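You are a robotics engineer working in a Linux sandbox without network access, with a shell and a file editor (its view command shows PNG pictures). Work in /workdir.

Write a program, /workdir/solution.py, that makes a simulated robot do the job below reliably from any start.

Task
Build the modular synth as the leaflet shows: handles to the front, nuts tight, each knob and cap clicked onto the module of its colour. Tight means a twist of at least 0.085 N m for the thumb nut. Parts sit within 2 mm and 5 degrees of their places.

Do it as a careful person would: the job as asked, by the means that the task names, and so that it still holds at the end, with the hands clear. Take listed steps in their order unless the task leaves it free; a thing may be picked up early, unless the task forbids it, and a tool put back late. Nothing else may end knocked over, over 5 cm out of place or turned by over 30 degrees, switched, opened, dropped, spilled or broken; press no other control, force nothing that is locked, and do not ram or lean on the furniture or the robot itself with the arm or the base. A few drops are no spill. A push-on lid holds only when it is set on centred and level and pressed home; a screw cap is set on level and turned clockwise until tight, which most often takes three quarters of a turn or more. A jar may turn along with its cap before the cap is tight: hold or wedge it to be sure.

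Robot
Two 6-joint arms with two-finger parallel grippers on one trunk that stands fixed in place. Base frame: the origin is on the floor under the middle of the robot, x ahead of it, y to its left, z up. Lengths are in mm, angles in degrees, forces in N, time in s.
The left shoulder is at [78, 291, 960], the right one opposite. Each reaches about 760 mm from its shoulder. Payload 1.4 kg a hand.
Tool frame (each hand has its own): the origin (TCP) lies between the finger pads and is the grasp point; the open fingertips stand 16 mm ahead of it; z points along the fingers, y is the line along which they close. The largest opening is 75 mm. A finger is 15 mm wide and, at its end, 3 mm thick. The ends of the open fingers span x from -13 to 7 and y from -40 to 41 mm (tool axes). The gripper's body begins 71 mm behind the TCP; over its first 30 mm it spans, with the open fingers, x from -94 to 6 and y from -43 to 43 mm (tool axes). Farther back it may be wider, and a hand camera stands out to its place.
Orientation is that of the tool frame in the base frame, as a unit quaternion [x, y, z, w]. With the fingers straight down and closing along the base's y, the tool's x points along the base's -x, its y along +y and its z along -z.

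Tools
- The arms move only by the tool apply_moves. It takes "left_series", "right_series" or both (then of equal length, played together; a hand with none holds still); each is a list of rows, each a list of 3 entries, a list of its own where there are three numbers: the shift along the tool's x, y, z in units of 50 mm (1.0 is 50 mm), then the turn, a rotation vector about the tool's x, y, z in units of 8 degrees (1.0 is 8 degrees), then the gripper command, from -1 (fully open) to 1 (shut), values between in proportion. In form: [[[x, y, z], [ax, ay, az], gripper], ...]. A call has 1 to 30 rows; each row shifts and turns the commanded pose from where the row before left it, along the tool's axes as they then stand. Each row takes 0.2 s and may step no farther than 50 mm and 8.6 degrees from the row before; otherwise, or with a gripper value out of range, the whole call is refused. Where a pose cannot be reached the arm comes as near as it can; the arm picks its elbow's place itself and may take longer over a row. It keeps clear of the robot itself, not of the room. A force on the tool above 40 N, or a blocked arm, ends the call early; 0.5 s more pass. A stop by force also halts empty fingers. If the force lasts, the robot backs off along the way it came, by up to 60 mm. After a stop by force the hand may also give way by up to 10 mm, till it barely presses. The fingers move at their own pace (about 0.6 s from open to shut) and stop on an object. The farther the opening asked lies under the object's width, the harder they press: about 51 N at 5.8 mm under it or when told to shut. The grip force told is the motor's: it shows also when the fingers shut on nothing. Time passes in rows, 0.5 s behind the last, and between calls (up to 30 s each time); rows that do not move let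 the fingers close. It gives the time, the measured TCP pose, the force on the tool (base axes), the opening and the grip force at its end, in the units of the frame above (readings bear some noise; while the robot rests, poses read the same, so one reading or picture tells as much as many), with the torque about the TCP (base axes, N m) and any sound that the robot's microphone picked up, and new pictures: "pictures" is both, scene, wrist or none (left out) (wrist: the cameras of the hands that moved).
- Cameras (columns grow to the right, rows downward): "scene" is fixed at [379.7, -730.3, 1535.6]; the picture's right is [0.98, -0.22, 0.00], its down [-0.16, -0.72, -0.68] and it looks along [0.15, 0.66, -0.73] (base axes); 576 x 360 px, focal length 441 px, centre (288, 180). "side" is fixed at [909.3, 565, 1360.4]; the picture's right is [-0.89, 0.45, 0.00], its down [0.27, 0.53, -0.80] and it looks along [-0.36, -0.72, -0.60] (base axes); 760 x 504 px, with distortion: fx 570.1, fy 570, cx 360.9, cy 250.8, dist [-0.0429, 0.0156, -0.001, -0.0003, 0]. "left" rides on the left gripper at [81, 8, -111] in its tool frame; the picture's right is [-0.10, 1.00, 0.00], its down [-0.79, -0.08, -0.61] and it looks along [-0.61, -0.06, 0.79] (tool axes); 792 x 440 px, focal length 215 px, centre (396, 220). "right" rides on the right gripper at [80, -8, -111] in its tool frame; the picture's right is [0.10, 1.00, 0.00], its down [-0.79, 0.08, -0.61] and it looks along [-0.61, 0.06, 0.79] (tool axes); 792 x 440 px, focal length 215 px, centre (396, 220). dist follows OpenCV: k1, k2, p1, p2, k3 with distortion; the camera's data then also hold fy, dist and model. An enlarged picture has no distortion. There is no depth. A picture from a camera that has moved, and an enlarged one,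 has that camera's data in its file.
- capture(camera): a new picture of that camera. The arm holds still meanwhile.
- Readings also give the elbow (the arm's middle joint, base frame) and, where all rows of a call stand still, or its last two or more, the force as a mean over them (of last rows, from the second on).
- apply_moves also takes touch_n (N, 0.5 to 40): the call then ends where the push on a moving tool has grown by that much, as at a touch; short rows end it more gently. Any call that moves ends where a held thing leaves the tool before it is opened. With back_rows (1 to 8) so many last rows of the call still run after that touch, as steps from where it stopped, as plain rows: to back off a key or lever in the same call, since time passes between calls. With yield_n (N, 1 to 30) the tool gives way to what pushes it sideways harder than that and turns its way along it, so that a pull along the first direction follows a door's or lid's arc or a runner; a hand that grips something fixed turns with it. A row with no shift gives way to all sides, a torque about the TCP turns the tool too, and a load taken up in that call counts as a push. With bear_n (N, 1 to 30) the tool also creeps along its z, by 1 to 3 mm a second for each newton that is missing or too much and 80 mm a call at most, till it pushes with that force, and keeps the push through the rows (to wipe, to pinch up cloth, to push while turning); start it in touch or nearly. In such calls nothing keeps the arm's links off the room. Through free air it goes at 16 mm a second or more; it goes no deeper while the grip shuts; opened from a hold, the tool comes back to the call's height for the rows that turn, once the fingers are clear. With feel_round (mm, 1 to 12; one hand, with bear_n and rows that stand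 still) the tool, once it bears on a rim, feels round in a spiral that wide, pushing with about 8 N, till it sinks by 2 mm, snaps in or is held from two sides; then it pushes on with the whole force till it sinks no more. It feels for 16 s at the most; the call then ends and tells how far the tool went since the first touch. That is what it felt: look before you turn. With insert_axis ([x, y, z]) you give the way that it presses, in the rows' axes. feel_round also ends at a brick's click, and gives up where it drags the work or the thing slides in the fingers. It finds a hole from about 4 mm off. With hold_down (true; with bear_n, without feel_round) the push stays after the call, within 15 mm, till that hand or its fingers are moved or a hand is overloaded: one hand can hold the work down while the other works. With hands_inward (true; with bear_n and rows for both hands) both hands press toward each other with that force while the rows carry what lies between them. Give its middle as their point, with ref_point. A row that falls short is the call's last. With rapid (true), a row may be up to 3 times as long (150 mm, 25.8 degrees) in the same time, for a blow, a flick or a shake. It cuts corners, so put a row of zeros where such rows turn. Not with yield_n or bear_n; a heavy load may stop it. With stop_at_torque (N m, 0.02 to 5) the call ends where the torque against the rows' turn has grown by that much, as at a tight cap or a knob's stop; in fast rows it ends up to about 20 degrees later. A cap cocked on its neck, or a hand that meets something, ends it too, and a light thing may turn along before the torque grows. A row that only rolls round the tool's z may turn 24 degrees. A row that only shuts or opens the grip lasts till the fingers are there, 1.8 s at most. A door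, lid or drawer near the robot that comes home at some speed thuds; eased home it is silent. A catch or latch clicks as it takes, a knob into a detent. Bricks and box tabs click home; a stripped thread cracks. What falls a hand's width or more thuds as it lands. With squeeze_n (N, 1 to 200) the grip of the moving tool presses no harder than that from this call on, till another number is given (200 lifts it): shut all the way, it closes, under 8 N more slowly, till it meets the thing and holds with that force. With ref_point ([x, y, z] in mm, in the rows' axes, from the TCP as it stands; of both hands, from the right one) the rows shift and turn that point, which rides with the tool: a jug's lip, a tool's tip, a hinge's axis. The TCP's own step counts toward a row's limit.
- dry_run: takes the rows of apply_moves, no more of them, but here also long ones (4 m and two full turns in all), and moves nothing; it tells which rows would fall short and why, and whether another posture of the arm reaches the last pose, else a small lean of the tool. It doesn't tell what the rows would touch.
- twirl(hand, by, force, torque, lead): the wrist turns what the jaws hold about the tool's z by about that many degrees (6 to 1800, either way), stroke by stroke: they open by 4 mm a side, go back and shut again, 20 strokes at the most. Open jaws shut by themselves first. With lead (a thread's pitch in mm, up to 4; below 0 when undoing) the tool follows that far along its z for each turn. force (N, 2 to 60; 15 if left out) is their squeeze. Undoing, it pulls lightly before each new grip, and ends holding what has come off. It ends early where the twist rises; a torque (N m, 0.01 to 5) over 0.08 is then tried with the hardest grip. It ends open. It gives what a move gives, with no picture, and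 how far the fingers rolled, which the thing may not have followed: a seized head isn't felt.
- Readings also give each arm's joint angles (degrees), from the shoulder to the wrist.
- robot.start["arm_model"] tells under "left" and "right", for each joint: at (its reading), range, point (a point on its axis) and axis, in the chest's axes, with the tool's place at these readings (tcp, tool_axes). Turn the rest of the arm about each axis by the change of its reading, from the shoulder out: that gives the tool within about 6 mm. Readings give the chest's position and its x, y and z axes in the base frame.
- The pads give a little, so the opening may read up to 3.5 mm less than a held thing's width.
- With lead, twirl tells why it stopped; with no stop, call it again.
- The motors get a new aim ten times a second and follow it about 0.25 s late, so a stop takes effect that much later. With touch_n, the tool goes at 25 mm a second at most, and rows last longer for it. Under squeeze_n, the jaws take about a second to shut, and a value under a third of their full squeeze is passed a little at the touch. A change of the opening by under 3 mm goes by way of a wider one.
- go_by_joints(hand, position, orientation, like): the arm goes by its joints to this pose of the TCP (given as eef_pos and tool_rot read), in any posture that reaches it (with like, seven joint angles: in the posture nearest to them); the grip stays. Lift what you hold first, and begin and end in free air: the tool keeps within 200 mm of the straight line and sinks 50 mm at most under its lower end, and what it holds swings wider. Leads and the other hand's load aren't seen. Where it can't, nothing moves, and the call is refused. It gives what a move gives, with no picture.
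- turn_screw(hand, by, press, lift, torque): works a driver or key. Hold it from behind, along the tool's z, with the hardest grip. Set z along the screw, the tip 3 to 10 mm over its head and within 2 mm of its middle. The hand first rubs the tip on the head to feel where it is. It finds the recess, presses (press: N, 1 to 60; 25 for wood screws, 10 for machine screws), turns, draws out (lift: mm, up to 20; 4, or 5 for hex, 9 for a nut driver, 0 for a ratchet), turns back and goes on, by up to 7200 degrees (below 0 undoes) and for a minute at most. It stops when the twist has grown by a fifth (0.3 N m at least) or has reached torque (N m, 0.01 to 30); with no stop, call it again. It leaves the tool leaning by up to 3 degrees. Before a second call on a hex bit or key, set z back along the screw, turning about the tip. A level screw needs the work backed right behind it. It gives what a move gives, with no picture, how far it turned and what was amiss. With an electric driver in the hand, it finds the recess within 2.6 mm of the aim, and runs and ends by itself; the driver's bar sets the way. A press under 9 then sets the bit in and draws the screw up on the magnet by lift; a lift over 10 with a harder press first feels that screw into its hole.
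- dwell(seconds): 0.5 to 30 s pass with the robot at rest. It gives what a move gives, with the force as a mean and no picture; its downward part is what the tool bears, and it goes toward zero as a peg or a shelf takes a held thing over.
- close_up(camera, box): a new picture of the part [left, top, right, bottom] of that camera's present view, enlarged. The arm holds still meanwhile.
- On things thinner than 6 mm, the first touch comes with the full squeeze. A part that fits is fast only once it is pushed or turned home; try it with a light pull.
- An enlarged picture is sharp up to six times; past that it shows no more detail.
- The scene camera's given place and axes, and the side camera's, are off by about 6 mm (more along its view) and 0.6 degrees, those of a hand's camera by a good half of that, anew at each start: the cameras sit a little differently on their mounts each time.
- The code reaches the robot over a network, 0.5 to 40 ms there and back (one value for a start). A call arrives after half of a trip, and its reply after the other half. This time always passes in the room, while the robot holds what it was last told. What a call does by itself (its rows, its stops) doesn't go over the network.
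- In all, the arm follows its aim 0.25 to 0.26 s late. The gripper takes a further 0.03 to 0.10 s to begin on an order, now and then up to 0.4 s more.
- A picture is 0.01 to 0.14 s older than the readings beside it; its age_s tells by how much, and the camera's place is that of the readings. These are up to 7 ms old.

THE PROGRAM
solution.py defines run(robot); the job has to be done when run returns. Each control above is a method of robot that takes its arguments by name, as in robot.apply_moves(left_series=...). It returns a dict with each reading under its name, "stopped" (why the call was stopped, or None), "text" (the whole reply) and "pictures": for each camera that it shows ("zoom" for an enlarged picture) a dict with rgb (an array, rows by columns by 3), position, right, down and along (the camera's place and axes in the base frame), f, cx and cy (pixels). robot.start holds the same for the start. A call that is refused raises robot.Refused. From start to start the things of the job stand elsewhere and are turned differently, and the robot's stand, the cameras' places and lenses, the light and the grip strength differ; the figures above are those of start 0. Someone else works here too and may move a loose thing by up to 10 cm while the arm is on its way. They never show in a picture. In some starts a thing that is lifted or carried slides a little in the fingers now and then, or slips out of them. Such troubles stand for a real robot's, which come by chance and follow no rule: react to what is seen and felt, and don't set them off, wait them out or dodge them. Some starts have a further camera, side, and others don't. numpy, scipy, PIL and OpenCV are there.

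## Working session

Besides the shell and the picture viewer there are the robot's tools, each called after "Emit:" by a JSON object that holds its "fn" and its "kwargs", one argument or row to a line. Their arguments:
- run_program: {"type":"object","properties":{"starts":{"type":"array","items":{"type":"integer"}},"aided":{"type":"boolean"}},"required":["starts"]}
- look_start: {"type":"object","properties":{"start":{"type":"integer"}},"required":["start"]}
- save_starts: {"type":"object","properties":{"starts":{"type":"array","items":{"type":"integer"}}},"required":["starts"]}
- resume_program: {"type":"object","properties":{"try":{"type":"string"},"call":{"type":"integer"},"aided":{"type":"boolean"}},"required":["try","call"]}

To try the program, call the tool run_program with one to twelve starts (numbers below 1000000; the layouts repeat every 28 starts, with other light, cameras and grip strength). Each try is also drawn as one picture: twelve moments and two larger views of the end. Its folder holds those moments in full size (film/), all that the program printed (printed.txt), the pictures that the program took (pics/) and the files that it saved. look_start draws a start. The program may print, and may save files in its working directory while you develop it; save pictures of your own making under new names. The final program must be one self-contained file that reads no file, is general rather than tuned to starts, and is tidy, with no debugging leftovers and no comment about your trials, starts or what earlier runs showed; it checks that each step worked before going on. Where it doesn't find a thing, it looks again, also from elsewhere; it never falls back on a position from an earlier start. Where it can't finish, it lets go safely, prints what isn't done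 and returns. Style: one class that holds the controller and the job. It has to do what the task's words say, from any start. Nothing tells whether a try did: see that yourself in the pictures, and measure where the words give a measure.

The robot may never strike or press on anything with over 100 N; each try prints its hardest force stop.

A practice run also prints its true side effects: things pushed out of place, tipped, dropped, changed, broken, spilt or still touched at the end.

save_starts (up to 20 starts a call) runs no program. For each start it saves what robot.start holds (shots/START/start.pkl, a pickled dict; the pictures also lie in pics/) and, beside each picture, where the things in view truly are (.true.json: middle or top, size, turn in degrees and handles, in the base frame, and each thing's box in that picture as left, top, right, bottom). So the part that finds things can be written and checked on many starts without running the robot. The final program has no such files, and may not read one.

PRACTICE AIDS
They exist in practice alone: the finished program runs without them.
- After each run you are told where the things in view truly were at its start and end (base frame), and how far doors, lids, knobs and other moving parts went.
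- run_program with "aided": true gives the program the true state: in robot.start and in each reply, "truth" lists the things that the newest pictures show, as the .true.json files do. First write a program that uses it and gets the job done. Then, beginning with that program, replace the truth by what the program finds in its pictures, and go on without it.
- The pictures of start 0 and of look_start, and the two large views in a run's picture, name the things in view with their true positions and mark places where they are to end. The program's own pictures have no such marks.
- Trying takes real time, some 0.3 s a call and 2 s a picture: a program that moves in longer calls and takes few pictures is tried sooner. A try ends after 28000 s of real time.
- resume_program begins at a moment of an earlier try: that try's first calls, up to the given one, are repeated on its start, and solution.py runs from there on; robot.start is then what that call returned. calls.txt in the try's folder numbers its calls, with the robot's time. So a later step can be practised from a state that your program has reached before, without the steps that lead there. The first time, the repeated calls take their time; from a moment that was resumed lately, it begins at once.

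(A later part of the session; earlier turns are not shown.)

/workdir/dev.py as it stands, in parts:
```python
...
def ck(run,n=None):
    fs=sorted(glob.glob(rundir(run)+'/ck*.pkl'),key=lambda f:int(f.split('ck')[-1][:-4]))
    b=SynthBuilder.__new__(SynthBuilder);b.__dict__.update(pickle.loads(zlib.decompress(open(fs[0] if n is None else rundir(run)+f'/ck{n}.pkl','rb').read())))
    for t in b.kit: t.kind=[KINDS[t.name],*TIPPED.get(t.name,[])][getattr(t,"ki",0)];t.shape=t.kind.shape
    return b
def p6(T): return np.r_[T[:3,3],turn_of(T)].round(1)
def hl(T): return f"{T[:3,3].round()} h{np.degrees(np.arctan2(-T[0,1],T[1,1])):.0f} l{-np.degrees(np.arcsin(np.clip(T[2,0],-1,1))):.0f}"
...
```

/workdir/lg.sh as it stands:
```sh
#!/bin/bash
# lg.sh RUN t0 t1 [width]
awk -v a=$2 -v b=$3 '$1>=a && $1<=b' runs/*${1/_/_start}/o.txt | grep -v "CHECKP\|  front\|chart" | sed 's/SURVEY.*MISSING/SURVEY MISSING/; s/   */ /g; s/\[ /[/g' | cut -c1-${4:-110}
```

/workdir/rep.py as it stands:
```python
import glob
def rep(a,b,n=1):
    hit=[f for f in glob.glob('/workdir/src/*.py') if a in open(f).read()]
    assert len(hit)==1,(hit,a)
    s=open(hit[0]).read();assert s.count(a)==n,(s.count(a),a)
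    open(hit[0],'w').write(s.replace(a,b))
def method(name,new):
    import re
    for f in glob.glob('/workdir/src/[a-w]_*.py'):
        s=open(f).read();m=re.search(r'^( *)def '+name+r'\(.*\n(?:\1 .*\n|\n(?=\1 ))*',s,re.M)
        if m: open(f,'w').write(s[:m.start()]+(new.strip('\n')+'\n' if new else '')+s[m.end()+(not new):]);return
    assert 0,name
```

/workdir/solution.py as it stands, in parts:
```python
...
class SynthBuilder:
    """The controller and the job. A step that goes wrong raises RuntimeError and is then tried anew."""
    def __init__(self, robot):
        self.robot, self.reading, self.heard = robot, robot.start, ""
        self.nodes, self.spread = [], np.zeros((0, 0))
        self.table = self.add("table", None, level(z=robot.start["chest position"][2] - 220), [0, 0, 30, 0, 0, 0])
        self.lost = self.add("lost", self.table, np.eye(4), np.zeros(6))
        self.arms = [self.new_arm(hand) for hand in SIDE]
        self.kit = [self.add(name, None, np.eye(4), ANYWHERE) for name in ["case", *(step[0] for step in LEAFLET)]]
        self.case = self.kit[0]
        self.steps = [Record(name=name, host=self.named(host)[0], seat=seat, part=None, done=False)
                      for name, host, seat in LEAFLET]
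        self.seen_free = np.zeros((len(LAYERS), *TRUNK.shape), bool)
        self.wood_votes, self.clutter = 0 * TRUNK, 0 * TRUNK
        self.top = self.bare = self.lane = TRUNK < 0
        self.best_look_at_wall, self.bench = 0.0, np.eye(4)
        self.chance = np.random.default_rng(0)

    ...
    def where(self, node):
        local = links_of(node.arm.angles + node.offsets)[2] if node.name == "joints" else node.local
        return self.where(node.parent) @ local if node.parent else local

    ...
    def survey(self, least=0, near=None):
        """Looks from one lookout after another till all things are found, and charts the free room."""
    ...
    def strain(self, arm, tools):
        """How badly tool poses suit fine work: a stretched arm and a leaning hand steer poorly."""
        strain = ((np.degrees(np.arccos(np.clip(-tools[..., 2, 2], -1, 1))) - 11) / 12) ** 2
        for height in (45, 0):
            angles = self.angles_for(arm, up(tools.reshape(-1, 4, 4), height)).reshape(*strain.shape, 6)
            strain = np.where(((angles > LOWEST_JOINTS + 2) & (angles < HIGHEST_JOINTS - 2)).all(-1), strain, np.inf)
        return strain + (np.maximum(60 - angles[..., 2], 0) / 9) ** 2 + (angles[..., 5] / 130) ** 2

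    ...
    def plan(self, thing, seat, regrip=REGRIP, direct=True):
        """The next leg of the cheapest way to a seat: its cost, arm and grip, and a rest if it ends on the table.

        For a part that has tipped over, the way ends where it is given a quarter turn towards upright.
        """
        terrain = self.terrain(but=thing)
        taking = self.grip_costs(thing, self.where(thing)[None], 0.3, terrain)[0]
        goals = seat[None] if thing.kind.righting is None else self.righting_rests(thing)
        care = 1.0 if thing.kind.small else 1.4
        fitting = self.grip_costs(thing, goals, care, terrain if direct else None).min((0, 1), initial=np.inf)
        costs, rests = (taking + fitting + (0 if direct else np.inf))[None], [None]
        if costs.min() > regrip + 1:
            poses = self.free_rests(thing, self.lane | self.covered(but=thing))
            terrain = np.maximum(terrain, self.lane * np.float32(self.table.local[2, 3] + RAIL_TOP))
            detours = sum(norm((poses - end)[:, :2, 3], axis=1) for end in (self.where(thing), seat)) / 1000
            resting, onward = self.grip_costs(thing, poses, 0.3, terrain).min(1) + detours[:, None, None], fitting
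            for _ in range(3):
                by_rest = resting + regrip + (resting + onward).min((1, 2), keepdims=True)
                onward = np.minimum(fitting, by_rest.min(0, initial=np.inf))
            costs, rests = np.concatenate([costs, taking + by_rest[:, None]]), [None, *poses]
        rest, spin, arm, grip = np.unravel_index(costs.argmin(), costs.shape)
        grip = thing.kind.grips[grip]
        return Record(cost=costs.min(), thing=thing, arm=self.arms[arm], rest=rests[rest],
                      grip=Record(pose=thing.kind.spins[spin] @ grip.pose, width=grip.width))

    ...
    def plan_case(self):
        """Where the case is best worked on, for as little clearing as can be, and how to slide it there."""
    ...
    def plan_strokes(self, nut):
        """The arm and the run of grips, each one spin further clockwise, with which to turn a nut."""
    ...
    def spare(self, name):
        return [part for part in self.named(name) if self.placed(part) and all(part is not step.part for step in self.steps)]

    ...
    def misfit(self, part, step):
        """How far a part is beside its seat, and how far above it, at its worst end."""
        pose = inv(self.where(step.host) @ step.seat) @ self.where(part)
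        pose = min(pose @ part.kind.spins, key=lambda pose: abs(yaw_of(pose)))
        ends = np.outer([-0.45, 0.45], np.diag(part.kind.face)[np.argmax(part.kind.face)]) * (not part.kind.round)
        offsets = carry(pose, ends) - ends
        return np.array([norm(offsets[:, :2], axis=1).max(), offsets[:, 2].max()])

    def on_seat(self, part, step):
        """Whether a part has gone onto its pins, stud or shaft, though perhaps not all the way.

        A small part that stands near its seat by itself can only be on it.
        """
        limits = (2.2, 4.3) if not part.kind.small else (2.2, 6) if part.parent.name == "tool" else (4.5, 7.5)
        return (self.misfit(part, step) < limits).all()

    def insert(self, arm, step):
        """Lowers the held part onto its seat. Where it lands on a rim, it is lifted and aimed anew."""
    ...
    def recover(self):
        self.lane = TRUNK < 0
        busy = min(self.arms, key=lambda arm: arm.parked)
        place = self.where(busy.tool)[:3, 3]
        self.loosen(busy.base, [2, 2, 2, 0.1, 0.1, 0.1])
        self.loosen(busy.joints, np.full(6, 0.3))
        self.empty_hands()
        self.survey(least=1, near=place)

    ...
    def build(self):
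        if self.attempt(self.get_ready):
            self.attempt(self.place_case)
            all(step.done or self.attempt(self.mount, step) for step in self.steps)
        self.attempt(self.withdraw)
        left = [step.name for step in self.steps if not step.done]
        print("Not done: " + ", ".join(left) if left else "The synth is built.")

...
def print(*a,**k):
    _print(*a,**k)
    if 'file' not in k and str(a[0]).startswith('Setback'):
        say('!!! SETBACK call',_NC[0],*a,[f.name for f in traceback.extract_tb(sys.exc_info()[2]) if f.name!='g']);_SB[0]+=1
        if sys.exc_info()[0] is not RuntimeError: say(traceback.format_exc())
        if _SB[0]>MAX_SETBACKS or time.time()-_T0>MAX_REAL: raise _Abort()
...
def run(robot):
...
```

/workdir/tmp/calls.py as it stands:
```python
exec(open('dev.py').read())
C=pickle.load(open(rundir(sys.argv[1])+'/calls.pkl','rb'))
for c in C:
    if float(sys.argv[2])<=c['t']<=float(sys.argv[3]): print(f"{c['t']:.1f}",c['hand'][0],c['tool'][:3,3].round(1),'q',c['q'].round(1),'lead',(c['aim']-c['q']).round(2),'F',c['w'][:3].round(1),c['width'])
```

View /workdir/tmp/a.png

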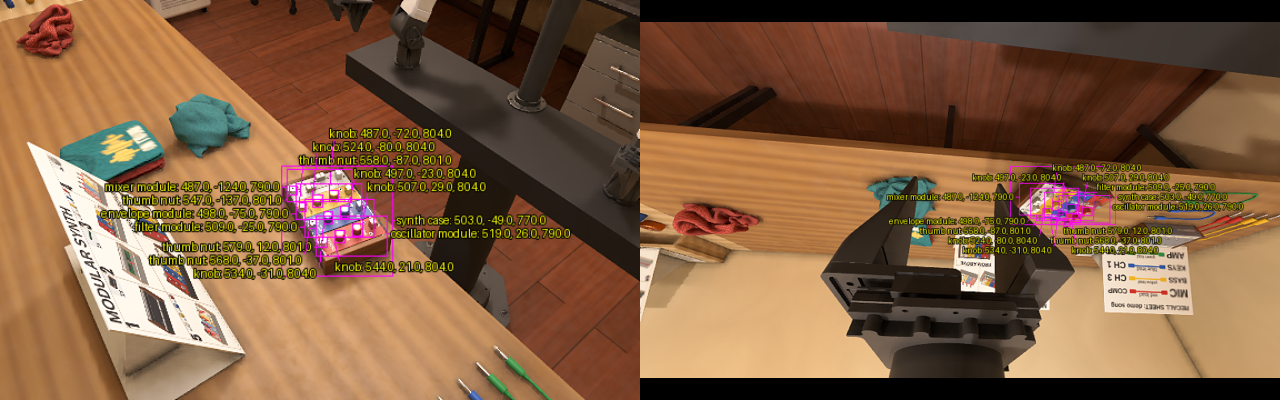

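Emit:
{"fn": "run_program", "kwargs": {
  "starts": [84,85,86,87,88,89,90,91,92,93,95,96]
}}

```text
start 84: the program ran to its end; ended at 1641 s after 1480 calls; force stops 0; side effects: none; picture: runs/032_start84/film.png
truly, at the start (base frame, mm): synth case middle [627.0, -70.0, 770.0], turned -96.0 degrees; power board middle [467.0, -40.0, 747.0], turned 113.0 degrees; oscillator module middle [572.0, 205.0, 763.0], turned -91.0 degrees; filter module middle [642.0, -333.0, 763.0], turned -86.0 degrees; envelope module middle [633.0, 130.0, 763.0], turned -85.0 degrees; mixer module middle [653.0, -254.0, 763.0], turned -94.0 degrees; thumb nut middle [535.0, -284.0, 747.0], turned -139.0 degrees; thumb nut middle [505.0, 266.0, 747.0], turned -160.0 degrees; thumb nut middle [414.0, 101.0, 747.0], turned -101.0 degrees; thumb nut middle [485.0, 151.0, 747.0], turned 93.0 degrees; knob middle [417.0, -201.0, 748.0], turned -65.0 degrees; knob middle [608.0, -403.0, 748.0], turned -103.0 degrees; knob middle [460.0, -307.0, 748.0], turned -117.0 degrees; knob middle [434.0, 179.0, 748.0], turned -80.0 degrees; knob middle [491.0, 110.0, 748.0], turned -62.0 degrees; knob middle [499.0, -284.0, 748.0], turned -94.0 degrees
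truly, at the end (base frame, mm): synth case middle [448.0, -51.0, 770.0], turned -100.0 degrees; power board middle [449.0, -52.0, 758.0], turned 80.0 degrees; oscillator module middle [462.0, 24.0, 790.0], turned -100.0 degrees; filter module middle [453.0, -27.0, 790.0], turned -100.0 degrees; envelope module middle [444.0, -77.0, 790.0], turned -100.0 degrees; mixer module middle [435.0, -126.0, 790.0], turned -100.0 degrees; thumb nut middle [495.0, -137.0, 801.0], turned -152.0 degrees; thumb nut middle [522.0, 13.0, 801.0], turned 147.0 degrees; thumb nut middle [504.0, -87.0, 801.0], turned -129.0 degrees; thumb nut middle [513.0, -37.0, 801.0], turned 40.0 degrees; knob middle [488.0, 19.0, 804.0], turned -46.0 degrees; knob middle [451.0, 26.0, 804.0], turned -23.0 degrees; knob middle [478.0, -32.0, 804.0], turned -82.0 degrees; knob middle [441.0, -25.0, 804.0], turned -105.0 degrees; knob middle [432.0, -75.0, 804.0], turned -73.0 degrees; knob middle [469.0, -81.0, 804.0], turned -59.0 degrees
The synth is built.

start 85: the program ran to its end; ended at 1721 s after 1457 calls; force stops 0; side effects: none; picture: runs/032_start85/film.png
truly, at the start (base frame, mm): synth case middle [662.0, 105.0, 770.0], turned -83.0 degrees; power board middle [515.0, 68.0, 747.0], turned -95.0 degrees; oscillator module middle [670.0, 381.0, 763.0], turned -117.0 degrees; filter module middle [675.0, -194.0, 763.0], turned -76.0 degrees; envelope module middle [696.0, 281.0, 763.0], turned -88.0 degrees; mixer module middle [674.0, -87.0, 763.0], turned -92.0 degrees; thumb nut middle [426.0, -16.0, 747.0], turned 89.0 degrees; thumb nut middle [589.0, 301.0, 747.0], turned 80.0 degrees; thumb nut middle [489.0, 205.0, 747.0], turned 59.0 degrees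; thumb nut middle [467.0, 244.0, 747.0], turned -158.0 degrees; knob middle [493.0, -79.0, 748.0], turned -94.0 degrees; knob middle [456.0, -81.0, 748.0], turned -70.0 degrees; knob middle [559.0, -185.0, 748.0], turned -73.0 degrees; knob middle [543.0, 373.0, 748.0], turned -72.0 degrees; knob middle [571.0, 261.0, 748.0], turned -83.0 degrees; knob middle [533.0, -100.0, 748.0], turned -67.0 degrees
truly, at the end (base frame, mm): synth case middle [498.0, 98.0, 770.0], turned -76.0 degrees; power board middle [497.0, 97.0, 758.0], turned 104.0 degrees; oscillator module middle [480.0, 172.0, 790.0], turned -76.0 degrees; filter module middle [491.0, 122.0, 790.0], turned -76.0 degrees; envelope module middle [504.0, 72.0, 790.0], turned -76.0 degrees; mixer module middle [516.0, 23.0, 790.0], turned -76.0 degrees; thumb nut middle [575.0, 38.0, 801.0], turned 77.0 degrees; thumb nut middle [563.0, 87.0, 801.0], turned 38.0 degrees; thumb nut middle [539.0, 186.0, 801.0], turned 30.0 degrees; thumb nut middle [551.0, 137.0, 801.0], turned 174.0 degrees; knob middle [468.0, 169.0, 804.0], turned -80.0 degrees; knob middle [505.0, 178.0, 804.0], turned -42.0 degrees; knob middle [479.0, 119.0, 804.0], turned -44.0 degrees; knob middle [516.0, 128.0, 804.0], turned -104.0 degrees; knob middle [530.0, 78.0, 804.0], turned -115.0 degrees; knob middle [493.0, 70.0, 804.0], turned -39.0 degrees
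The synth is built.

start 86: the program ran to its end; ended at 1696 s after 1426 calls; force stops 0; side effects: none; picture: runs/032_start86/film.png
truly, at the start (base frame, mm): synth case middle [475.0, 42.0, 770.0], turned -97.0 degrees; power board middle [326.0, 52.0, 747.0], turned -106.0 degrees; oscillator module middle [535.0, 327.0, 763.0], turned -89.0 degrees; filter module middle [510.0, -260.0, 763.0], turned -86.0 degrees; envelope module middle [501.0, 237.0, 763.0], turned 85.0 degrees; mixer module middle [537.0, -162.0, 763.0], turned -66.0 degrees; thumb nut middle [336.0, -140.0, 747.0], turned 125.0 degrees; thumb nut middle [339.0, 339.0, 747.0], turned 122.0 degrees; thumb nut middle [334.0, 178.0, 747.0], turned 95.0 degrees; thumb nut middle [280.0, 204.0, 747.0], turned 122.0 degrees; knob middle [382.0, -177.0, 748.0], turned -108.0 degrees; knob middle [433.0, -161.0, 748.0], turned -62.0 degrees; knob middle [334.0, -90.0, 748.0], turned -74.0 degrees; knob middle [340.0, 216.0, 748.0], turned 128.0 degrees; knob middle [403.0, 214.0, 748.0], turned -110.0 degrees; knob middle [406.0, -119.0, 748.0], turned -69.0 degrees
truly, at the end (base frame, mm): synth case middle [475.0, 43.0, 770.0], turned -97.0 degrees; power board middle [475.0, 42.0, 758.0], turned -96.0 degrees; oscillator module middle [484.0, 118.0, 790.0], turned -97.0 degrees; filter module middle [478.0, 68.0, 790.0], turned -97.0 degrees; envelope module middle [472.0, 17.0, 790.0], turned -97.0 degrees; mixer module middle [467.0, -33.0, 790.0], turned -97.0 degrees; thumb nut middle [545.0, 112.0, 801.0], turned 136.0 degrees; thumb nut middle [539.0, 61.0, 801.0], turned -11.0 degrees; thumb nut middle [527.0, -40.0, 801.0], turned -16.0 degrees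; thumb nut middle [533.0, 11.0, 801.0], turned -12.0 degrees; knob middle [509.0, 115.0, 804.0], turned -70.0 degrees; knob middle [472.0, 119.0, 804.0], turned -38.0 degrees; knob middle [504.0, 65.0, 804.0], turned -35.0 degrees; knob middle [466.0, 69.0, 804.0], turned 92.0 degrees; knob middle [498.0, 14.0, 804.0], turned -132.0 degrees; knob middle [460.0, 19.0, 804.0], turned -60.0 degrees
The synth is built.

start 87: the program ran to its end; ended at 1545 s after 1409 calls; force stops 0; side effects: none; picture: runs/032_start87/film.png
truly, at the start (base frame, mm): synth case middle [571.0, 35.0, 770.0], turned -103.0 degrees; power board middle [431.0, 9.0, 747.0], turned -85.0 degrees; oscillator module middle [544.0, 304.0, 763.0], turned -89.0 degrees; filter module middle [586.0, -243.0, 763.0], turned -74.0 degrees; envelope module middle [592.0, 222.0, 763.0], turned -87.0 degrees; mixer module middle [614.0, -152.0, 763.0], turned -87.0 degrees; thumb nut middle [377.0, -30.0, 747.0], turned 81.0 degrees; thumb nut middle [357.0, 286.0, 747.0], turned -55.0 degrees; thumb nut middle [491.0, 240.0, 747.0], turned -104.0 degrees; thumb nut middle [363.0, 136.0, 747.0], turned 108.0 degrees; knob middle [459.0, -180.0, 748.0], turned -99.0 degrees; knob middle [448.0, -275.0, 748.0], turned 156.0 degrees; knob middle [329.0, -199.0, 748.0], turned -96.0 degrees; knob middle [335.0, 203.0, 748.0], turned -106.0 degrees; knob middle [475.0, 204.0, 748.0], turned -103.0 degrees; knob middle [474.0, -128.0, 748.0], turned -69.0 degrees
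truly, at the end (base frame, mm): synth case middle [412.0, 32.0, 770.0], turned -108.0 degrees; power board middle [413.0, 32.0, 758.0], turned -108.0 degrees; oscillator module middle [435.0, 105.0, 790.0], turned -107.0 degrees; filter module middle [420.0, 56.0, 790.0], turned -108.0 degrees; envelope module middle [405.0, 8.0, 790.0], turned -108.0 degrees; mixer module middle [389.0, -41.0, 790.0], turned -108.0 degrees; thumb nut middle [447.0, -59.0, 801.0], turned 40.0 degrees; thumb nut middle [479.0, 37.0, 801.0], turned -115.0 degrees; thumb nut middle [463.0, -11.0, 801.0], turned -150.0 degrees; thumb nut middle [494.0, 86.0, 801.0], turned 76.0 degrees; knob middle [460.0, 97.0, 804.0], turned -72.0 degrees; knob middle [424.0, 109.0, 804.0], turned -72.0 degrees; knob middle [409.0, 59.0, 804.0], turned -70.0 degrees; knob middle [445.0, 48.0, 804.0], turned -124.0 degrees; knob middle [430.0, 0.0, 804.0], turned -121.0 degrees; knob middle [394.0, 11.0, 804.0], turned -27.0 degrees
Setback: the white module is not seen where it was expected.
The synth is built.

start 88: the program ran to its end; ended at 1469 s after 1317 calls; force stops 0; side effects: none; picture: runs/032_start88/film.png
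truly, at the start (base frame, mm): synth case middle [607.0, -88.0, 770.0], turned -92.0 degrees; power board middle [412.0, -42.0, 747.0], turned 125.0 degrees; oscillator module middle [612.0, 190.0, 763.0], turned -86.0 degrees; filter module middle [541.0, -357.0, 763.0], turned -98.0 degrees; envelope module middle [587.0, 104.0, 763.0], turned -86.0 degrees; mixer module middle [536.0, -247.0, 763.0], turned -89.0 degrees; thumb nut middle [359.0, -205.0, 747.0], turned 114.0 degrees; thumb nut middle [400.0, 239.0, 747.0], turned 56.0 degrees; thumb nut middle [422.0, 194.0, 747.0], turned 95.0 degrees; thumb nut middle [415.0, 122.0, 747.0], turned 89.0 degrees; knob middle [498.0, -177.0, 748.0], turned -120.0 degrees; knob middle [331.0, -278.0, 748.0], turned -95.0 degrees; knob middle [421.0, -172.0, 748.0], turned -84.0 degrees; knob middle [455.0, 240.0, 748.0], turned -114.0 degrees; knob middle [451.0, 124.0, 748.0], turned -129.0 degrees; knob middle [433.0, -269.0, 748.0], turned -78.0 degrees
truly, at the end (base frame, mm): synth case middle [406.0, -49.0, 770.0], turned -97.0 degrees; power board middle [406.0, -50.0, 758.0], turned 83.0 degrees; oscillator module middle [416.0, 27.0, 790.0], turned -97.0 degrees; filter module middle [410.0, -24.0, 790.0], turned -97.0 degrees; envelope module middle [403.0, -74.0, 790.0], turned -97.0 degrees; mixer module middle [397.0, -124.0, 790.0], turned -97.0 degrees; thumb nut middle [457.0, -133.0, 801.0], turned 86.0 degrees; thumb nut middle [463.0, -82.0, 801.0], turned 5.0 degrees; thumb nut middle [476.0, 19.0, 801.0], turned 46.0 degrees; thumb nut middle [470.0, -32.0, 801.0], turned 48.0 degrees; knob middle [404.0, 28.0, 804.0], turned -82.0 degrees; knob middle [442.0, 23.0, 804.0], turned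 -42.0 degrees; knob middle [435.0, -27.0, 804.0], turned -46.0 degrees; knob middle [398.0, -22.0, 804.0], turned -136.0 degrees; knob middle [391.0, -73.0, 804.0], turned -151.0 degrees; knob middle [428.0, -78.0, 804.0], turned -55.0 degrees
The synth is built.

start 89: the program ran to its end; ended at 1952 s after 1580 calls; force stops 0; side effects: none; picture: runs/032_start89/film.png
truly, at the start (base frame, mm): synth case middle [672.0, -62.0, 770.0], turned -97.0 degrees; power board middle [498.0, -70.0, 747.0], turned -61.0 degrees; oscillator module middle [734.0, 202.0, 763.0], turned -65.0 degrees; filter module middle [669.0, -349.0, 763.0], turned -83.0 degrees; envelope module middle [669.0, 107.0, 763.0], turned -87.0 degrees; mixer module middle [682.0, -243.0, 763.0], turned -86.0 degrees; thumb nut middle [500.0, -233.0, 747.0], turned 111.0 degrees; thumb nut middle [480.0, 180.0, 747.0], turned 67.0 degrees; thumb nut middle [508.0, 114.0, 747.0], turned -4.0 degrees; thumb nut middle [475.0, 92.0, 747.0], turned 98.0 degrees; knob middle [433.0, -227.0, 748.0], turned -65.0 degrees; knob middle [558.0, -318.0, 748.0], turned -128.0 degrees; knob middle [547.0, -267.0, 748.0], turned -124.0 degrees; knob middle [569.0, 140.0, 748.0], turned -95.0 degrees; knob middle [516.0, 57.0, 748.0], turned 153.0 degrees; knob middle [498.0, -192.0, 748.0], turned -115.0 degrees
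truly, at the end (base frame, mm): synth case middle [499.0, -53.0, 770.0], turned -102.0 degrees; power board middle [498.0, -53.0, 758.0], turned 78.0 degrees; oscillator module middle [515.0, 21.0, 790.0], turned -102.0 degrees; filter module middle [504.0, -29.0, 790.0], turned -102.0 degrees; envelope module middle [493.0, -78.0, 790.0], turned -102.0 degrees; mixer module middle [483.0, -127.0, 790.0], turned -102.0 degrees; thumb nut middle [542.0, -140.0, 801.0], turned 80.0 degrees; thumb nut middle [575.0, 9.0, 801.0], turned 34.0 degrees; thumb nut middle [553.0, -91.0, 801.0], turned -70.0 degrees; thumb nut middle [564.0, -41.0, 801.0], turned 76.0 degrees; knob middle [541.0, 15.0, 804.0], turned -47.0 degrees; knob middle [503.0, 23.0, 804.0], turned -95.0 degrees; knob middle [530.0, -34.0, 804.0], turned -91.0 degrees; knob middle [493.0, -26.0, 804.0], turned -122.0 degrees; knob middle [518.0, -83.0, 804.0], turned 127.0 degrees; knob middle [481.0, -75.0, 804.0], turned 98.0 degrees
The synth is built.

start 90: the program ran to its end; ended at 1532 s after 1407 calls; force stops 0; side effects: none; picture: runs/032_start90/film.png
truly, at the start (base frame, mm): synth case middle [639.0, 48.0, 770.0], turned -97.0 degrees; power board middle [447.0, 12.0, 747.0], turned -128.0 degrees; oscillator module middle [719.0, 318.0, 763.0], turned -60.0 degrees; filter module middle [615.0, -243.0, 763.0], turned -80.0 degrees; envelope module middle [604.0, 219.0, 763.0], turned -90.0 degrees; mixer module middle [602.0, -156.0, 763.0], turned -92.0 degrees; thumb nut middle [407.0, -117.0, 747.0], turned 102.0 degrees; thumb nut middle [416.0, 340.0, 747.0], turned -89.0 degrees; thumb nut middle [455.0, 189.0, 747.0], turned 128.0 degrees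; thumb nut middle [545.0, 304.0, 747.0], turned 122.0 degrees; knob middle [481.0, -178.0, 748.0], turned -65.0 degrees; knob middle [484.0, -266.0, 748.0], turned -74.0 degrees; knob middle [414.0, -191.0, 748.0], turned -65.0 degrees; knob middle [399.0, 230.0, 748.0], turned -123.0 degrees; knob middle [494.0, 152.0, 748.0], turned -58.0 degrees; knob middle [476.0, -125.0, 748.0], turned 104.0 degrees
truly, at the end (base frame, mm): synth case middle [448.0, 50.0, 770.0], turned -91.0 degrees; power board middle [448.0, 49.0, 758.0], turned 89.0 degrees; oscillator module middle [450.0, 126.0, 790.0], turned -91.0 degrees; filter module middle [448.0, 75.0, 790.0], turned -91.0 degrees; envelope module middle [447.0, 24.0, 790.0], turned -91.0 degrees; mixer module middle [446.0, -27.0, 790.0], turned -92.0 degrees; thumb nut middle [508.0, -28.0, 801.0], turned 52.0 degrees; thumb nut middle [509.0, 74.0, 801.0], turned -150.0 degrees; thumb nut middle [509.0, 23.0, 801.0], turned 159.0 degrees; thumb nut middle [510.0, 125.0, 801.0], turned 75.0 degrees; knob middle [476.0, 125.0, 804.0], turned -38.0 degrees; knob middle [438.0, 126.0, 804.0], turned -15.0 degrees; knob middle [436.0, 76.0, 804.0], turned -37.0 degrees; knob middle [474.0, 75.0, 804.0], turned -139.0 degrees; knob middle [473.0, 23.0, 804.0], turned -74.0 degrees; knob middle [435.0, 24.0, 804.0], turned 118.0 degrees
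The synth is built.

start 91: the program ran to its end; ended at 1670 s after 1570 calls; force stops 0; side effects: none; picture: runs/032_start91/film.png
truly, at the start (base frame, mm): synth case middle [522.0, 103.0, 770.0], turned -97.0 degrees; power board middle [318.0, 82.0, 747.0], turned -110.0 degrees; oscillator module middle [575.0, 377.0, 763.0], turned -128.0 degrees; filter module middle [498.0, -181.0, 763.0], turned -85.0 degrees; envelope module middle [520.0, 265.0, 763.0], turned -90.0 degrees; mixer module middle [553.0, -75.0, 763.0], turned -84.0 degrees; thumb nut middle [448.0, -51.0, 747.0], turned 91.0 degrees; thumb nut middle [411.0, 413.0, 747.0], turned -170.0 degrees; thumb nut middle [312.0, 222.0, 747.0], turned 118.0 degrees; thumb nut middle [415.0, 300.0, 747.0], turned 64.0 degrees; knob middle [342.0, -76.0, 748.0], turned -83.0 degrees; knob middle [330.0, -170.0, 748.0], turned 93.0 degrees; knob middle [439.0, -96.0, 748.0], turned -62.0 degrees; knob middle [321.0, 273.0, 748.0], turned -56.0 degrees; knob middle [371.0, 279.0, 748.0], turned -83.0 degrees; knob middle [385.0, -94.0, 748.0], turned -85.0 degrees
truly, at the end (base frame, mm): synth case middle [399.0, 58.0, 770.0], turned -89.0 degrees; power board middle [399.0, 57.0, 758.0], turned -89.0 degrees; oscillator module middle [397.0, 134.0, 790.0], turned -89.0 degrees; filter module middle [397.0, 83.0, 790.0], turned -88.0 degrees; envelope module middle [400.0, 32.0, 790.0], turned -89.0 degrees; mixer module middle [401.0, -19.0, 790.0], turned -89.0 degrees; thumb nut middle [462.0, -17.0, 801.0], turned 62.0 degrees; thumb nut middle [460.0, 34.0, 801.0], turned 116.0 degrees; thumb nut middle [459.0, 84.0, 801.0], turned 77.0 degrees; thumb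 nut middle [458.0, 135.0, 801.0], turned 4.0 degrees; knob middle [423.0, 135.0, 804.0], turned -53.0 degrees; knob middle [385.0, 134.0, 804.0], turned 122.0 degrees; knob middle [385.0, 82.0, 804.0], turned -46.0 degrees; knob middle [423.0, 84.0, 804.0], turned -85.0 degrees; knob middle [426.0, 32.0, 804.0], turned -112.0 degrees; knob middle [388.0, 31.0, 804.0], turned -129.0 degrees
Setback: the blue module is not seen where it was expected.
Setback: the cap doesn't go onto its seat.
The synth is built.

start 92: the program ran to its end; ended at 1573 s after 1368 calls; force stops 0; side effects: none; picture: runs/032_start92/film.png
truly, at the start (base frame, mm): synth case middle [588.0, -126.0, 770.0], turned -87.0 degrees; power board middle [408.0, -143.0, 747.0], turned -59.0 degrees; oscillator module middle [596.0, 190.0, 763.0], turned -107.0 degrees; filter module middle [694.0, -381.0, 763.0], turned -73.0 degrees; envelope module middle [573.0, 87.0, 763.0], turned -80.0 degrees; mixer module middle [585.0, -293.0, 763.0], turned -88.0 degrees; thumb nut middle [382.0, -259.0, 747.0], turned 96.0 degrees; thumb nut middle [399.0, 168.0, 747.0], turned -137.0 degrees; thumb nut middle [373.0, 50.0, 747.0], turned 69.0 degrees; thumb nut middle [493.0, 156.0, 747.0], turned -137.0 degrees; knob middle [528.0, -367.0, 748.0], turned -121.0 degrees; knob middle [524.0, -419.0, 748.0], turned -77.0 degrees; knob middle [349.0, -307.0, 748.0], turned -160.0 degrees; knob middle [403.0, -24.0, 748.0], turned -121.0 degrees; knob middle [454.0, 0.0, 748.0], turned -165.0 degrees; knob middle [422.0, -319.0, 748.0], turned -104.0 degrees
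truly, at the end (base frame, mm): synth case middle [405.0, -64.0, 770.0], turned -94.0 degrees; power board middle [404.0, -64.0, 758.0], turned 85.0 degrees; oscillator module middle [410.0, 11.0, 790.0], turned -95.0 degrees; filter module middle [407.0, -39.0, 790.0], turned -94.0 degrees; envelope module middle [403.0, -90.0, 790.0], turned -94.0 degrees; mixer module middle [399.0, -140.0, 790.0], turned -94.0 degrees; thumb nut middle [460.0, -145.0, 801.0], turned 90.0 degrees; thumb nut middle [468.0, -43.0, 801.0], turned -167.0 degrees; thumb nut middle [464.0, -94.0, 801.0], turned 56.0 degrees; thumb nut middle [472.0, 7.0, 801.0], turned 170.0 degrees; knob middle [398.0, 12.0, 804.0], turned -66.0 degrees; knob middle [436.0, 9.0, 804.0], turned -22.0 degrees; knob middle [433.0, -41.0, 804.0], turned -120.0 degrees; knob middle [395.0, -38.0, 804.0], turned -127.0 degrees; knob middle [391.0, -89.0, 804.0], turned -169.0 degrees; knob middle [429.0, -92.0, 804.0], turned -78.0 degrees
The synth is built.

start 93: the program ran to its end; ended at 1665 s after 1497 calls; force stops 0; side effects: none; picture: runs/032_start93/film.png
truly, at the start (base frame, mm): synth case middle [618.0, -2.0, 770.0], turned -82.0 degrees; power board middle [428.0, 22.0, 747.0], turned -94.0 degrees; oscillator module middle [597.0, 262.0, 763.0], turned -69.0 degrees; filter module middle [682.0, -283.0, 763.0], turned -104.0 degrees; envelope module middle [620.0, 165.0, 763.0], turned -90.0 degrees; mixer module middle [635.0, -192.0, 763.0], turned -82.0 degrees; thumb nut middle [436.0, -167.0, 747.0], turned 135.0 degrees; thumb nut middle [468.0, 287.0, 747.0], turned 91.0 degrees; thumb nut middle [379.0, 142.0, 747.0], turned 87.0 degrees;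 thumb nut middle [495.0, 182.0, 747.0], turned 99.0 degrees; knob middle [398.0, -184.0, 748.0], turned 174.0 degrees; knob middle [496.0, -227.0, 748.0], turned -89.0 degrees; knob middle [493.0, -280.0, 748.0], turned -120.0 degrees; knob middle [407.0, 204.0, 748.0], turned -81.0 degrees; knob middle [498.0, 54.0, 748.0], turned -106.0 degrees; knob middle [537.0, -169.0, 748.0], turned -63.0 degrees
truly, at the end (base frame, mm): synth case middle [458.0, 5.0, 770.0], turned -76.0 degrees; power board middle [458.0, 4.0, 758.0], turned -76.0 degrees; oscillator module middle [440.0, 79.0, 790.0], turned -76.0 degrees; filter module middle [451.0, 29.0, 790.0], turned -76.0 degrees; envelope module middle [464.0, -20.0, 790.0], turned -76.0 degrees; mixer module middle [477.0, -69.0, 790.0], turned -76.0 degrees; thumb nut middle [535.0, -54.0, 801.0], turned 127.0 degrees; thumb nut middle [498.0, 94.0, 801.0], turned 27.0 degrees; thumb nut middle [511.0, 45.0, 801.0], turned 58.0 degrees; thumb nut middle [523.0, -5.0, 801.0], turned 26.0 degrees; knob middle [465.0, 86.0, 804.0], turned -156.0 degrees; knob middle [428.0, 76.0, 804.0], turned -59.0 degrees; knob middle [440.0, 26.0, 804.0], turned -76.0 degrees; knob middle [476.0, 35.0, 804.0], turned -97.0 degrees; knob middle [453.0, -23.0, 804.0], turned -122.0 degrees; knob middle [490.0, -13.0, 804.0], turned -48.0 degrees
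Setback: the hand doesn't get to the yellow knob.
The synth is built.

start 95: the program ran to its end; ended at 1470 s after 1444 calls; force stops 0; side effects: none; picture: runs/032_start95/film.png
truly, at the start (base frame, mm): synth case middle [486.0, 12.0, 770.0], turned 173.0 degrees; power board middle [318.0, 28.0, 747.0], turned -88.0 degrees; oscillator module middle [576.0, 341.0, 763.0], turned -97.0 degrees; filter module middle [541.0, -243.0, 763.0], turned -104.0 degrees; envelope module middle [622.0, 228.0, 763.0], turned -72.0 degrees; mixer module middle [484.0, -126.0, 763.0], turned -85.0 degrees; thumb nut middle [425.0, -235.0, 747.0], turned 170.0 degrees; thumb nut middle [428.0, 171.0, 747.0], turned 148.0 degrees; thumb nut middle [298.0, 188.0, 747.0], turned 73.0 degrees; thumb nut middle [505.0, 187.0, 747.0], turned 122.0 degrees; knob middle [332.0, -108.0, 748.0], turned -43.0 degrees; knob middle [381.0, -219.0, 748.0], turned -95.0 degrees; knob middle [341.0, -166.0, 748.0], turned -60.0 degrees; knob middle [355.0, 260.0, 748.0], turned -69.0 degrees; knob middle [447.0, 258.0, 748.0], turned -91.0 degrees; knob middle [388.0, -149.0, 748.0], turned -71.0 degrees
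truly, at the end (base frame, mm): synth case middle [421.0, 35.0, 770.0], turned 175.0 degrees; power board middle [421.0, 34.0, 758.0], turned -5.0 degrees; oscillator module middle [497.0, 28.0, 790.0], turned 175.0 degrees; filter module middle [446.0, 32.0, 790.0], turned 175.0 degrees; envelope module middle [396.0, 37.0, 790.0], turned 175.0 degrees; mixer module middle [345.0, 41.0, 790.0], turned 175.0 degrees; thumb nut middle [491.0, -33.0, 801.0], turned 148.0 degrees; thumb nut middle [441.0, -28.0, 801.0], turned 87.0 degrees; thumb nut middle [390.0, -24.0, 801.0], turned 68.0 degrees; thumb nut middle [339.0, -20.0, 801.0], turned 54.0 degrees; knob middle [498.0, 40.0, 804.0], turned -18.0 degrees; knob middle [495.0, 2.0, 804.0], turned -69.0 degrees; knob middle [444.0, 6.0, 804.0], turned -49.0 degrees; knob middle [447.0, 44.0, 804.0], turned -89.0 degrees; knob middle [394.0, 11.0, 804.0], turned -125.0 degrees; knob middle [397.0, 49.0, 804.0], turned -60.0 degrees
The synth is built.

start 96: the program ran to its end; ended at 1583 s after 1413 calls; force stops 0; side effects: none; picture: runs/032_start96/film.png
truly, at the start (base frame, mm): synth case middle [583.0, -125.0, 770.0], turned -87.0 degrees; power board middle [420.0, -76.0, 747.0], turned 89.0 degrees; oscillator module middle [618.0, 191.0, 763.0], turned -113.0 degrees; filter module middle [608.0, -396.0, 763.0], turned -88.0 degrees; envelope module middle [618.0, 64.0, 763.0], turned -117.0 degrees; mixer module middle [592.0, -323.0, 763.0], turned -92.0 degrees; thumb nut middle [479.0, -192.0, 747.0], turned 72.0 degrees; thumb nut middle [394.0, 59.0, 747.0], turned 73.0 degrees; thumb nut middle [520.0, 103.0, 747.0], turned 80.0 degrees; thumb nut middle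 [508.0, 33.0, 747.0], turned 100.0 degrees; knob middle [478.0, -319.0, 748.0], turned -91.0 degrees; knob middle [450.0, -414.0, 748.0], turned -120.0 degrees; knob middle [482.0, -369.0, 748.0], turned -85.0 degrees; knob middle [476.0, 169.0, 748.0], turned -60.0 degrees; knob middle [473.0, 43.0, 748.0], turned 14.0 degrees; knob middle [434.0, -276.0, 748.0], turned -101.0 degrees
truly, at the end (base frame, mm): synth case middle [466.0, -90.0, 770.0], turned -95.0 degrees; power board middle [467.0, -91.0, 758.0], turned 85.0 degrees; oscillator module middle [472.0, -15.0, 790.0], turned -95.0 degrees; filter module middle [469.0, -65.0, 790.0], turned -95.0 degrees; envelope module middle [465.0, -116.0, 790.0], turned -95.0 degrees; mixer module middle [459.0, -166.0, 790.0], turned -95.0 degrees; thumb nut middle [534.0, -19.0, 801.0], turned 84.0 degrees; thumb nut middle [521.0, -171.0, 801.0], turned -8.0 degrees; thumb nut middle [525.0, -121.0, 801.0], turned 62.0 degrees; thumb nut middle [529.0, -70.0, 801.0], turned 42.0 degrees; knob middle [498.0, -17.0, 804.0], turned -52.0 degrees; knob middle [460.0, -14.0, 804.0], turned -140.0 degrees; knob middle [494.0, -67.0, 804.0], turned -45.0 degrees; knob middle [457.0, -64.0, 804.0], turned -80.0 degrees; knob middle [490.0, -118.0, 804.0], turned 9.0 degrees; knob middle [453.0, -115.0, 804.0], turned -75.0 degrees
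The synth is built.
```

```bash
cd /workdir; cat > final.sh <<'EOF'
#!/bin/bash
# the final build
cd /workdir; cat src/[a-w]_*.py > solution.py; printf '\n\ndef run(robot):\n    SynthBuilder(robot).build()\n' >> solution.py; python -c "import ast;ast.parse(open('solution.py').read())"
EOF
chmod +x final.sh; ./final.sh; python ov.py 032_91 | grep -A1 "cap:" | cut -c1-330; t=$(grep "get to the" runs/032_start93/o.txt | cut -d' ' -f1); ./lg.sh 032_93 $((t-22)) $t | cut -c1-100 | tail -14; python tmp/calls.py 032_93 $((t-14)) $t | sed 's/  */ /g' | cut -c1-150
```

```text
1394 cap: <cap l h-4 l12 e126> v1.0e71[0.4 1.7] p10 SNAP p14
1443 cap: <cap l h-84 l44 e67> v8.2e107[4.2 10.2] v9.3e107[0.7 10.4] v9.2e107[0.9 10.6] v-1.4e107[3.9 1.6] v8.1e108[2.9 10.3] v8.6e108[2.1 10.7] v8.9e107[2 10.8] v9.1e107[0.5 10.7]
  !!! 1590 c1512 the cap doesnt go onto its seat [ mount insert] v0.0e158
--
1617 cap: <cap l h-14 l12 e117> SNAP v-0.0e73
1670 END calls 1570 real 3296
100 PLAN yellow knob [506. 63.] 7.2 left [506. 63. 760.] h-30 l12 rest [460. 176. 740.2 0. 0. 0. ]
107 #104 l yellow knob sh 0.99 n 206 sur 1.4 d [-0.1 0.7 1.4 -0.5 -0.7 -0.1]
109 #105 l yellow knob sh 0.98 n 219 sur 1.9 d [-1.1 -1. 0.3 0.5 0.1 -0. ]
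110 #106 l yellow knob sh 0.94 n 215 sur 2.2 d [0.7 1.3 -0.6 0. 0.1 -0. ]
111 #107 l yellow knob sh 0.94 n 214 sur 1.1 d [0.6 -0.1 0.3 0.2 -0.2 0. ]
112 #108 l yellow knob sh 0.97 n 221 sur 0.5 d [-0. -0.2 -0. 0.3 -0.1 -0. ]
113 #109 l yellow knob sh 0.95 n 217 sur 0.4 d [-0. 0. 0. 0.3 -0. -0. ]
114 #110 l yellow knob sh 0.96 n 218 sur 0.5 d [0.2 0.1 -0.3 0.3 -0.1 0. ]
115 #111 l yellow knob sh 0.95 n 216 sur 0.8 d [0.3 -0.2 0.4 0. -0.1 -0. ]
116 #112 l yellow knob sh 0.94 n 214 sur 0.6 d [0.2 0.2 -0.2 0.2 -0.2 0. ]
117 #113 l yellow knob sh 0.95 n 217 sur 0.2 d [0. -0. -0.2 0.1 -0.1 -0. ]
118 #114 l yellow knob sh 0.96 n 219 sur 0.5 d [-0.2 0. -0.2 0.1 -0. -0. ]
120 #115 l yellow knob sh 0.96 n 218 sur 0.1 d [0. 0. -0. 0.1 0. 0. ]
120 !!! SETBACK call 154 Setback: the hand doesn't get to the yellow knob. ['attempt', 'place_case',
107.0 l [504.7 60.1 799.9] q [-29. 61.4 52.1 56.2 -1.2 -0.4] lead [ 0.19 0.16 0.04 -0.25 0.38 0.48] F [-0.1 0.9 1.6] 36.6
108.7 l [505.2 62.9 775.2] q [-28.7 62.7 55.1 51.9 -1.2 -0.4] lead [ 0.3 0.46 -0.37 -0.19 -0.1 -0.32] F [ 0.6 -0.3 1.4] 36.6
110.1 l [501.8 65.1 761.4] q [-28.7 63.7 56.5 50.4 -1.4 -0.5] lead [-0.1 0.74 -0.45 -1.14 -0.06 -0.37] F [-0.9 -2.7 8.2] 36.7
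111.1 l [501.7 64.5 762.3] q [-28.7 63.8 56.1 50.8 -1.4 -0.5] lead [ 0.18 0.64 -0.57 -1.56 0.02 -0.64] F [ 0.8 -2.9 6.2] 36.6
112.1 l [501.4 63.9 762.1] q [-28.7 64.1 55.6 51.1 -1.7 -0.5] lead [ 0.25 0.56 -0.47 -1.73 0.46 -0.83] F [-11.7 3.4 4.7] 36.6
113.2 l [501.4 64. 762.2] q [-28.7 64.2 55.2 51.5 -1.7 -0.5] lead [ 0.22 0.42 -0.14 -2.05 0.92 -0.85] F [-11.1 3.1 3.6] 36.6
114.3 l [501.4 64.3 762. ] q [-28.7 64.5 54.7 52. -1.6 -0.5] lead [ 0.21 0.13 0.68 -2.55 0.92 -0.81] F [-1.4 -3.2 9.8] 36.6
115.4 l [501.6 64.1 762.6] q [-28.7 64.1 55.4 51.3 -1.6 -0.5] lead [ 0.22 0.16 0.16 -1.85 0.94 -0.85] F [ 0.4 -2.9 6.4] 36.6
116.4 l [501.7 64.3 762. ] q [-28.7 64.3 55.1 51.6 -1.6 -0.5] lead [ 0.21 0.41 -0.1 -2.02 0.88 -0.85] F [-12.9 3.4 3.4] 36.6
117.4 l [501.6 64.2 762. ] q [-28.7 64.5 54.8 51.8 -1.6 -0.5] lead [ 0.23 0.29 0.38 -2.29 0.89 -0.88] F [-7. 1.2 7.2] 36.6
118.4 l [501.5 64.3 761.9] q [-28.7 64.3 55.2 51.5 -1.6 -0.5] lead [ 0.23 0.44 0.23 -1.96 0.89 -0.89] F [ 0.9 -3.1 10.5] 36.7
119.5 l [501.7 64.3 762. ] q [-28.7 64.3 55.2 51.5 -1.6 -0.5] lead [ 0.22 0.42 0.34 -2.04 0.89 -0.89] F [ 0.2 -2.6 9.9] 36.7
```

```bash
cd /workdir && cat > tmp/e65.py <<'EOF'
import sys; sys.path.insert(0,'/workdir')
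from rep import *
method('on_seat','''
    def on_seat(self, part, step):
        """Whether a part has gone onto its pins, stud or shaft, though perhaps not all the way."""
        beside, above = self.misfit(part, step)
        if part.kind.small:
            return beside < 4.5 and above < (5.7 if part.parent.name == "tool" else 7.5)
        return beside < 2.2 and above < 4.3
''')
rep("care = 1.0 if thing.kind.small else 1.4","care = 1.0 if thing.kind.round or thing.kind.righting is not None else 1.4")
rep("""        \"\"\"How badly tool poses suit fine work: a stretched arm and a leaning hand steer poorly.\"\"\"
""","""        \"\"\"How badly tool poses suit fine work: for a leaning hand, a stretched arm, or an earlier setback there.\"\"\"
""")
rep("""        return strain + (np.maximum(60 - angles""","""        for apart in (tools - pose for pose in self.setbacks):
            strain += 5 * (norm(apart[..., :2, 3], axis=-1) < 20) * (norm(apart[..., :3, :3], axis=(-2, -1)) < 0.5)
        return strain + (np.maximum(60 - angles""")
rep("self.best_look_at_wall, self.bench = 0.0, np.eye(4)","self.best_look_at_wall, self.bench, self.setbacks = 0.0, np.eye(4), []")
rep("""        place = self.where(busy.tool)[:3, 3]
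""","""        self.setbacks.append(self.where(busy.tool))
""")
rep("self.survey(least=1, near=place)","self.survey(least=1, near=self.setbacks[-1][:3, 3])")
EOF
python tmp/e65.py; ./final.sh; cat > tmp/c4.py <<'EOF'
exec(open('dev.py').read())
import re,ast
n=int([l for l in open('runs/032_start91/o.txt') if l.startswith('1443 CHECK')][0].split()[3])
b=ck('032_91',n);b.setbacks=[];s=b.steps[16];p=b.spare('cap')[0]
for k in range(3):
    t=time.time();r=b.plan(p,b.where(s.host)@s.seat);print(round(r.cost,1),r.arm.hand,hl(b.where(p)@r.grip.pose),None if r.rest is None else p6(r.rest),round(time.time()-t,1));b.setbacks.append(b.where(p)@r.grip.pose)
print(b.plan_strokes(b.steps[5].part)[1].shape, b.plan_case().cost)
src=open('solution.py').read();T=ast.parse(src)
names=[x.name for x in ast.walk(T) if isinstance(x,ast.FunctionDef)]+[t.id for x in T.body if isinstance(x,ast.Assign) for tt in x.targets for t in ast.walk(tt) if isinstance(t,ast.Name)]
print('unused',[n for n in names if len(re.findall(r'\b'+n+r'\b',src))<2]);L=src.split('\n');print(len(L),'lines; >125:',sum(len(l)>125 for l in L),'>120:',sum(len(l)>120 for l in L),max(map(len,L)))
print([l.strip() for l in L if '#' in l and not l.strip().startswith('# ---')][-12:])
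EOF
python tmp/c4.py; python -m pyflakes solution.py 2>&1 | head; awk 'length>120{print FILENAME":"FNR": "$0}' src/[a-w]_*.py | sed 's/src\/\(.\)_[a-z]*.py/\1/'
```

```text
10.2 left [ 341. -241.  756.] h-84 l44 [ 388.  -172.   738.7    0.     0.   165. ] 1.8
11.7 left [ 341. -241.  756.] h-84 l44 [ 388.  -184.   738.7    0.     0.   165. ] 1.7
12.2 right [ 342. -247.  758.] h96 l12 None 1.4
(11, 4, 4) -4.898833860524215
unused ['__init__']
1790 lines; >125: 5 >120: 23 132
['TIGHT = 0.085  # N m: the least twist of a tight nut', 'REGRIP = 5.0  # the cost of setting a part down on its way, on the scale of strain()', '# Arms, cameras and things form a tree of poses, and one Kalman filter holds the doubt about them all.', "# A thing's parent is the table, a tool or what it is mounted on; one that isn't found has none.", '# One that is no longer seen hangs under "lost", so that the arms still keep clear of its last place.', 'scored(fit, ignored=KNOB_COLOURS)  # its rim hardly shows on a panel of its own colour', "# The motors' true aims drift, but in free air they lie within the dead bands.", 'best = max(fits, key=lambda fit: fit.share + 0.06 * fit.axis @ fit.thing.axis)  # likeliest as it was left', 'parts = [part for part in parts if part.parent.kind] or parts  # one that lies on the synth may be in the way', 'self.ease_off(arm)  # a snap would go unheard while pictures are taken', 'way *= 1 + 20 / norm(way)  # the wrist gives way by so much', "self.press(arm, -18)  # it can only snap if it isn't home yet"]
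python3.13: No module named pyflakes
b:45:             points += [np.linspace(start, end, int(norm(end - start) / spacing) + 2) for start, end in ((a, b), (b, c), (c, a))]
b:90:         (carry(pose, shape.points), shape.steps @ pose[:3, :3].T, shape.faces @ pose[:3, :3].T, shape.sharp, shape.paints)
c:117:     **{f"{colour} knob": tipped(KINDS[f"{colour} knob"], [drum(0, 0, 4.1, -0.04, -0.02, "any")]) for colour in KNOB_COLOURS},
d:165:     starts = [start for yaw in yaws for start in likely_shifts(views[0], shape, guess @ level(yaw=yaw), reach, blockers)]
d:182:         fits += [refine([view], shape, pose, pose, trust, blockers, (5, 2, 1)) for pose in (rough, rough @ level(yaw=180))]
e:39:     """Swing, shoulder, elbow, pitch, yaw and roll for tool poses; the tool falls short where the elbow is straightest."""
g:136:         """The thing's pose in the camera's frame, how the unknowns change it, and its covariance as a picture shows it."""
g:186:         others = [(other.shape, self.seen_from(arm, other), 2.5 if other is arm.held else -0.3) for other in self.known(*things)
g:191:         """Fits the outline of a thing and the large parts on it, near where it is expected; most limits shift and turn."""
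g:313:             rows = [[(step[:3, 3] / 50).round(9).tolist(), (turn_of(step) / 8).round(9).tolist(), 1 - arm.opening / 37.5]
h:50:         view.wood = np.median(shades[seen & (abs(GRID[..., 0] - 520) < 110) & (red > green + 0.1) & (green > blue + 0.1)], 0)
h:62:         panels = seen & self.around_camera(arm, 200) & (self.heights_of(self.known()) > self.table.local[2, 3] + RAIL_TOP)
h:64:         return [spot + (RAIL_TOP + PANEL + 2) * UP for spot in seats + spots_in(shades, panels) if chart_at(panels, spot)]
h:162:                 if (fit.good and fit.share > (0.84 if spot[2] else 0.72) and tint_share(view, shades, kind, fit.pose) > 0.45
i:29:         close = np.minimum(headroom(roomy, tools[reached], tips), headroom(roomy, tools[reached], cloud[cloud[:, 2] <= -50]) - 12)
i:41:                 cost[..., widths == width] = self.crowding(tools[:, :, widths == width], cost[..., widths == width], width, terrain)
i:57:         rests = (self.free_rests(thing, grown(self.covered(but=thing), 15))[:, None] @ thing.kind.spins).reshape(-1, 4, 4)
i:110:         places = np.array([frame((x, y, now[2, 3]), now[:3, :3]) for x in range(390, 600, 8) for y in range(-200, 201, 20)])
i:122:             clearing = sum(REGRIP * (1 if thing.kind.small else 2) for thing in self.standing_in(self.lane_to(places[index])))
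j:101:         return [part for part in self.named(name) if self.placed(part) and all(part is not step.part for step in self.steps)]
j:107:             parts = [part for part in parts if part.parent.kind] or parts  # one that lies on the synth may be in the way
k:91:                 return self.attach(part, step.host, level(*part.local[:2, 3], step.seat[2, 3], yaw_of(part.local)), SEATED)
k:105:         """Looks whether a step's part is on its seat, twice as the arm may still creep; tells how far it is from home."""
```

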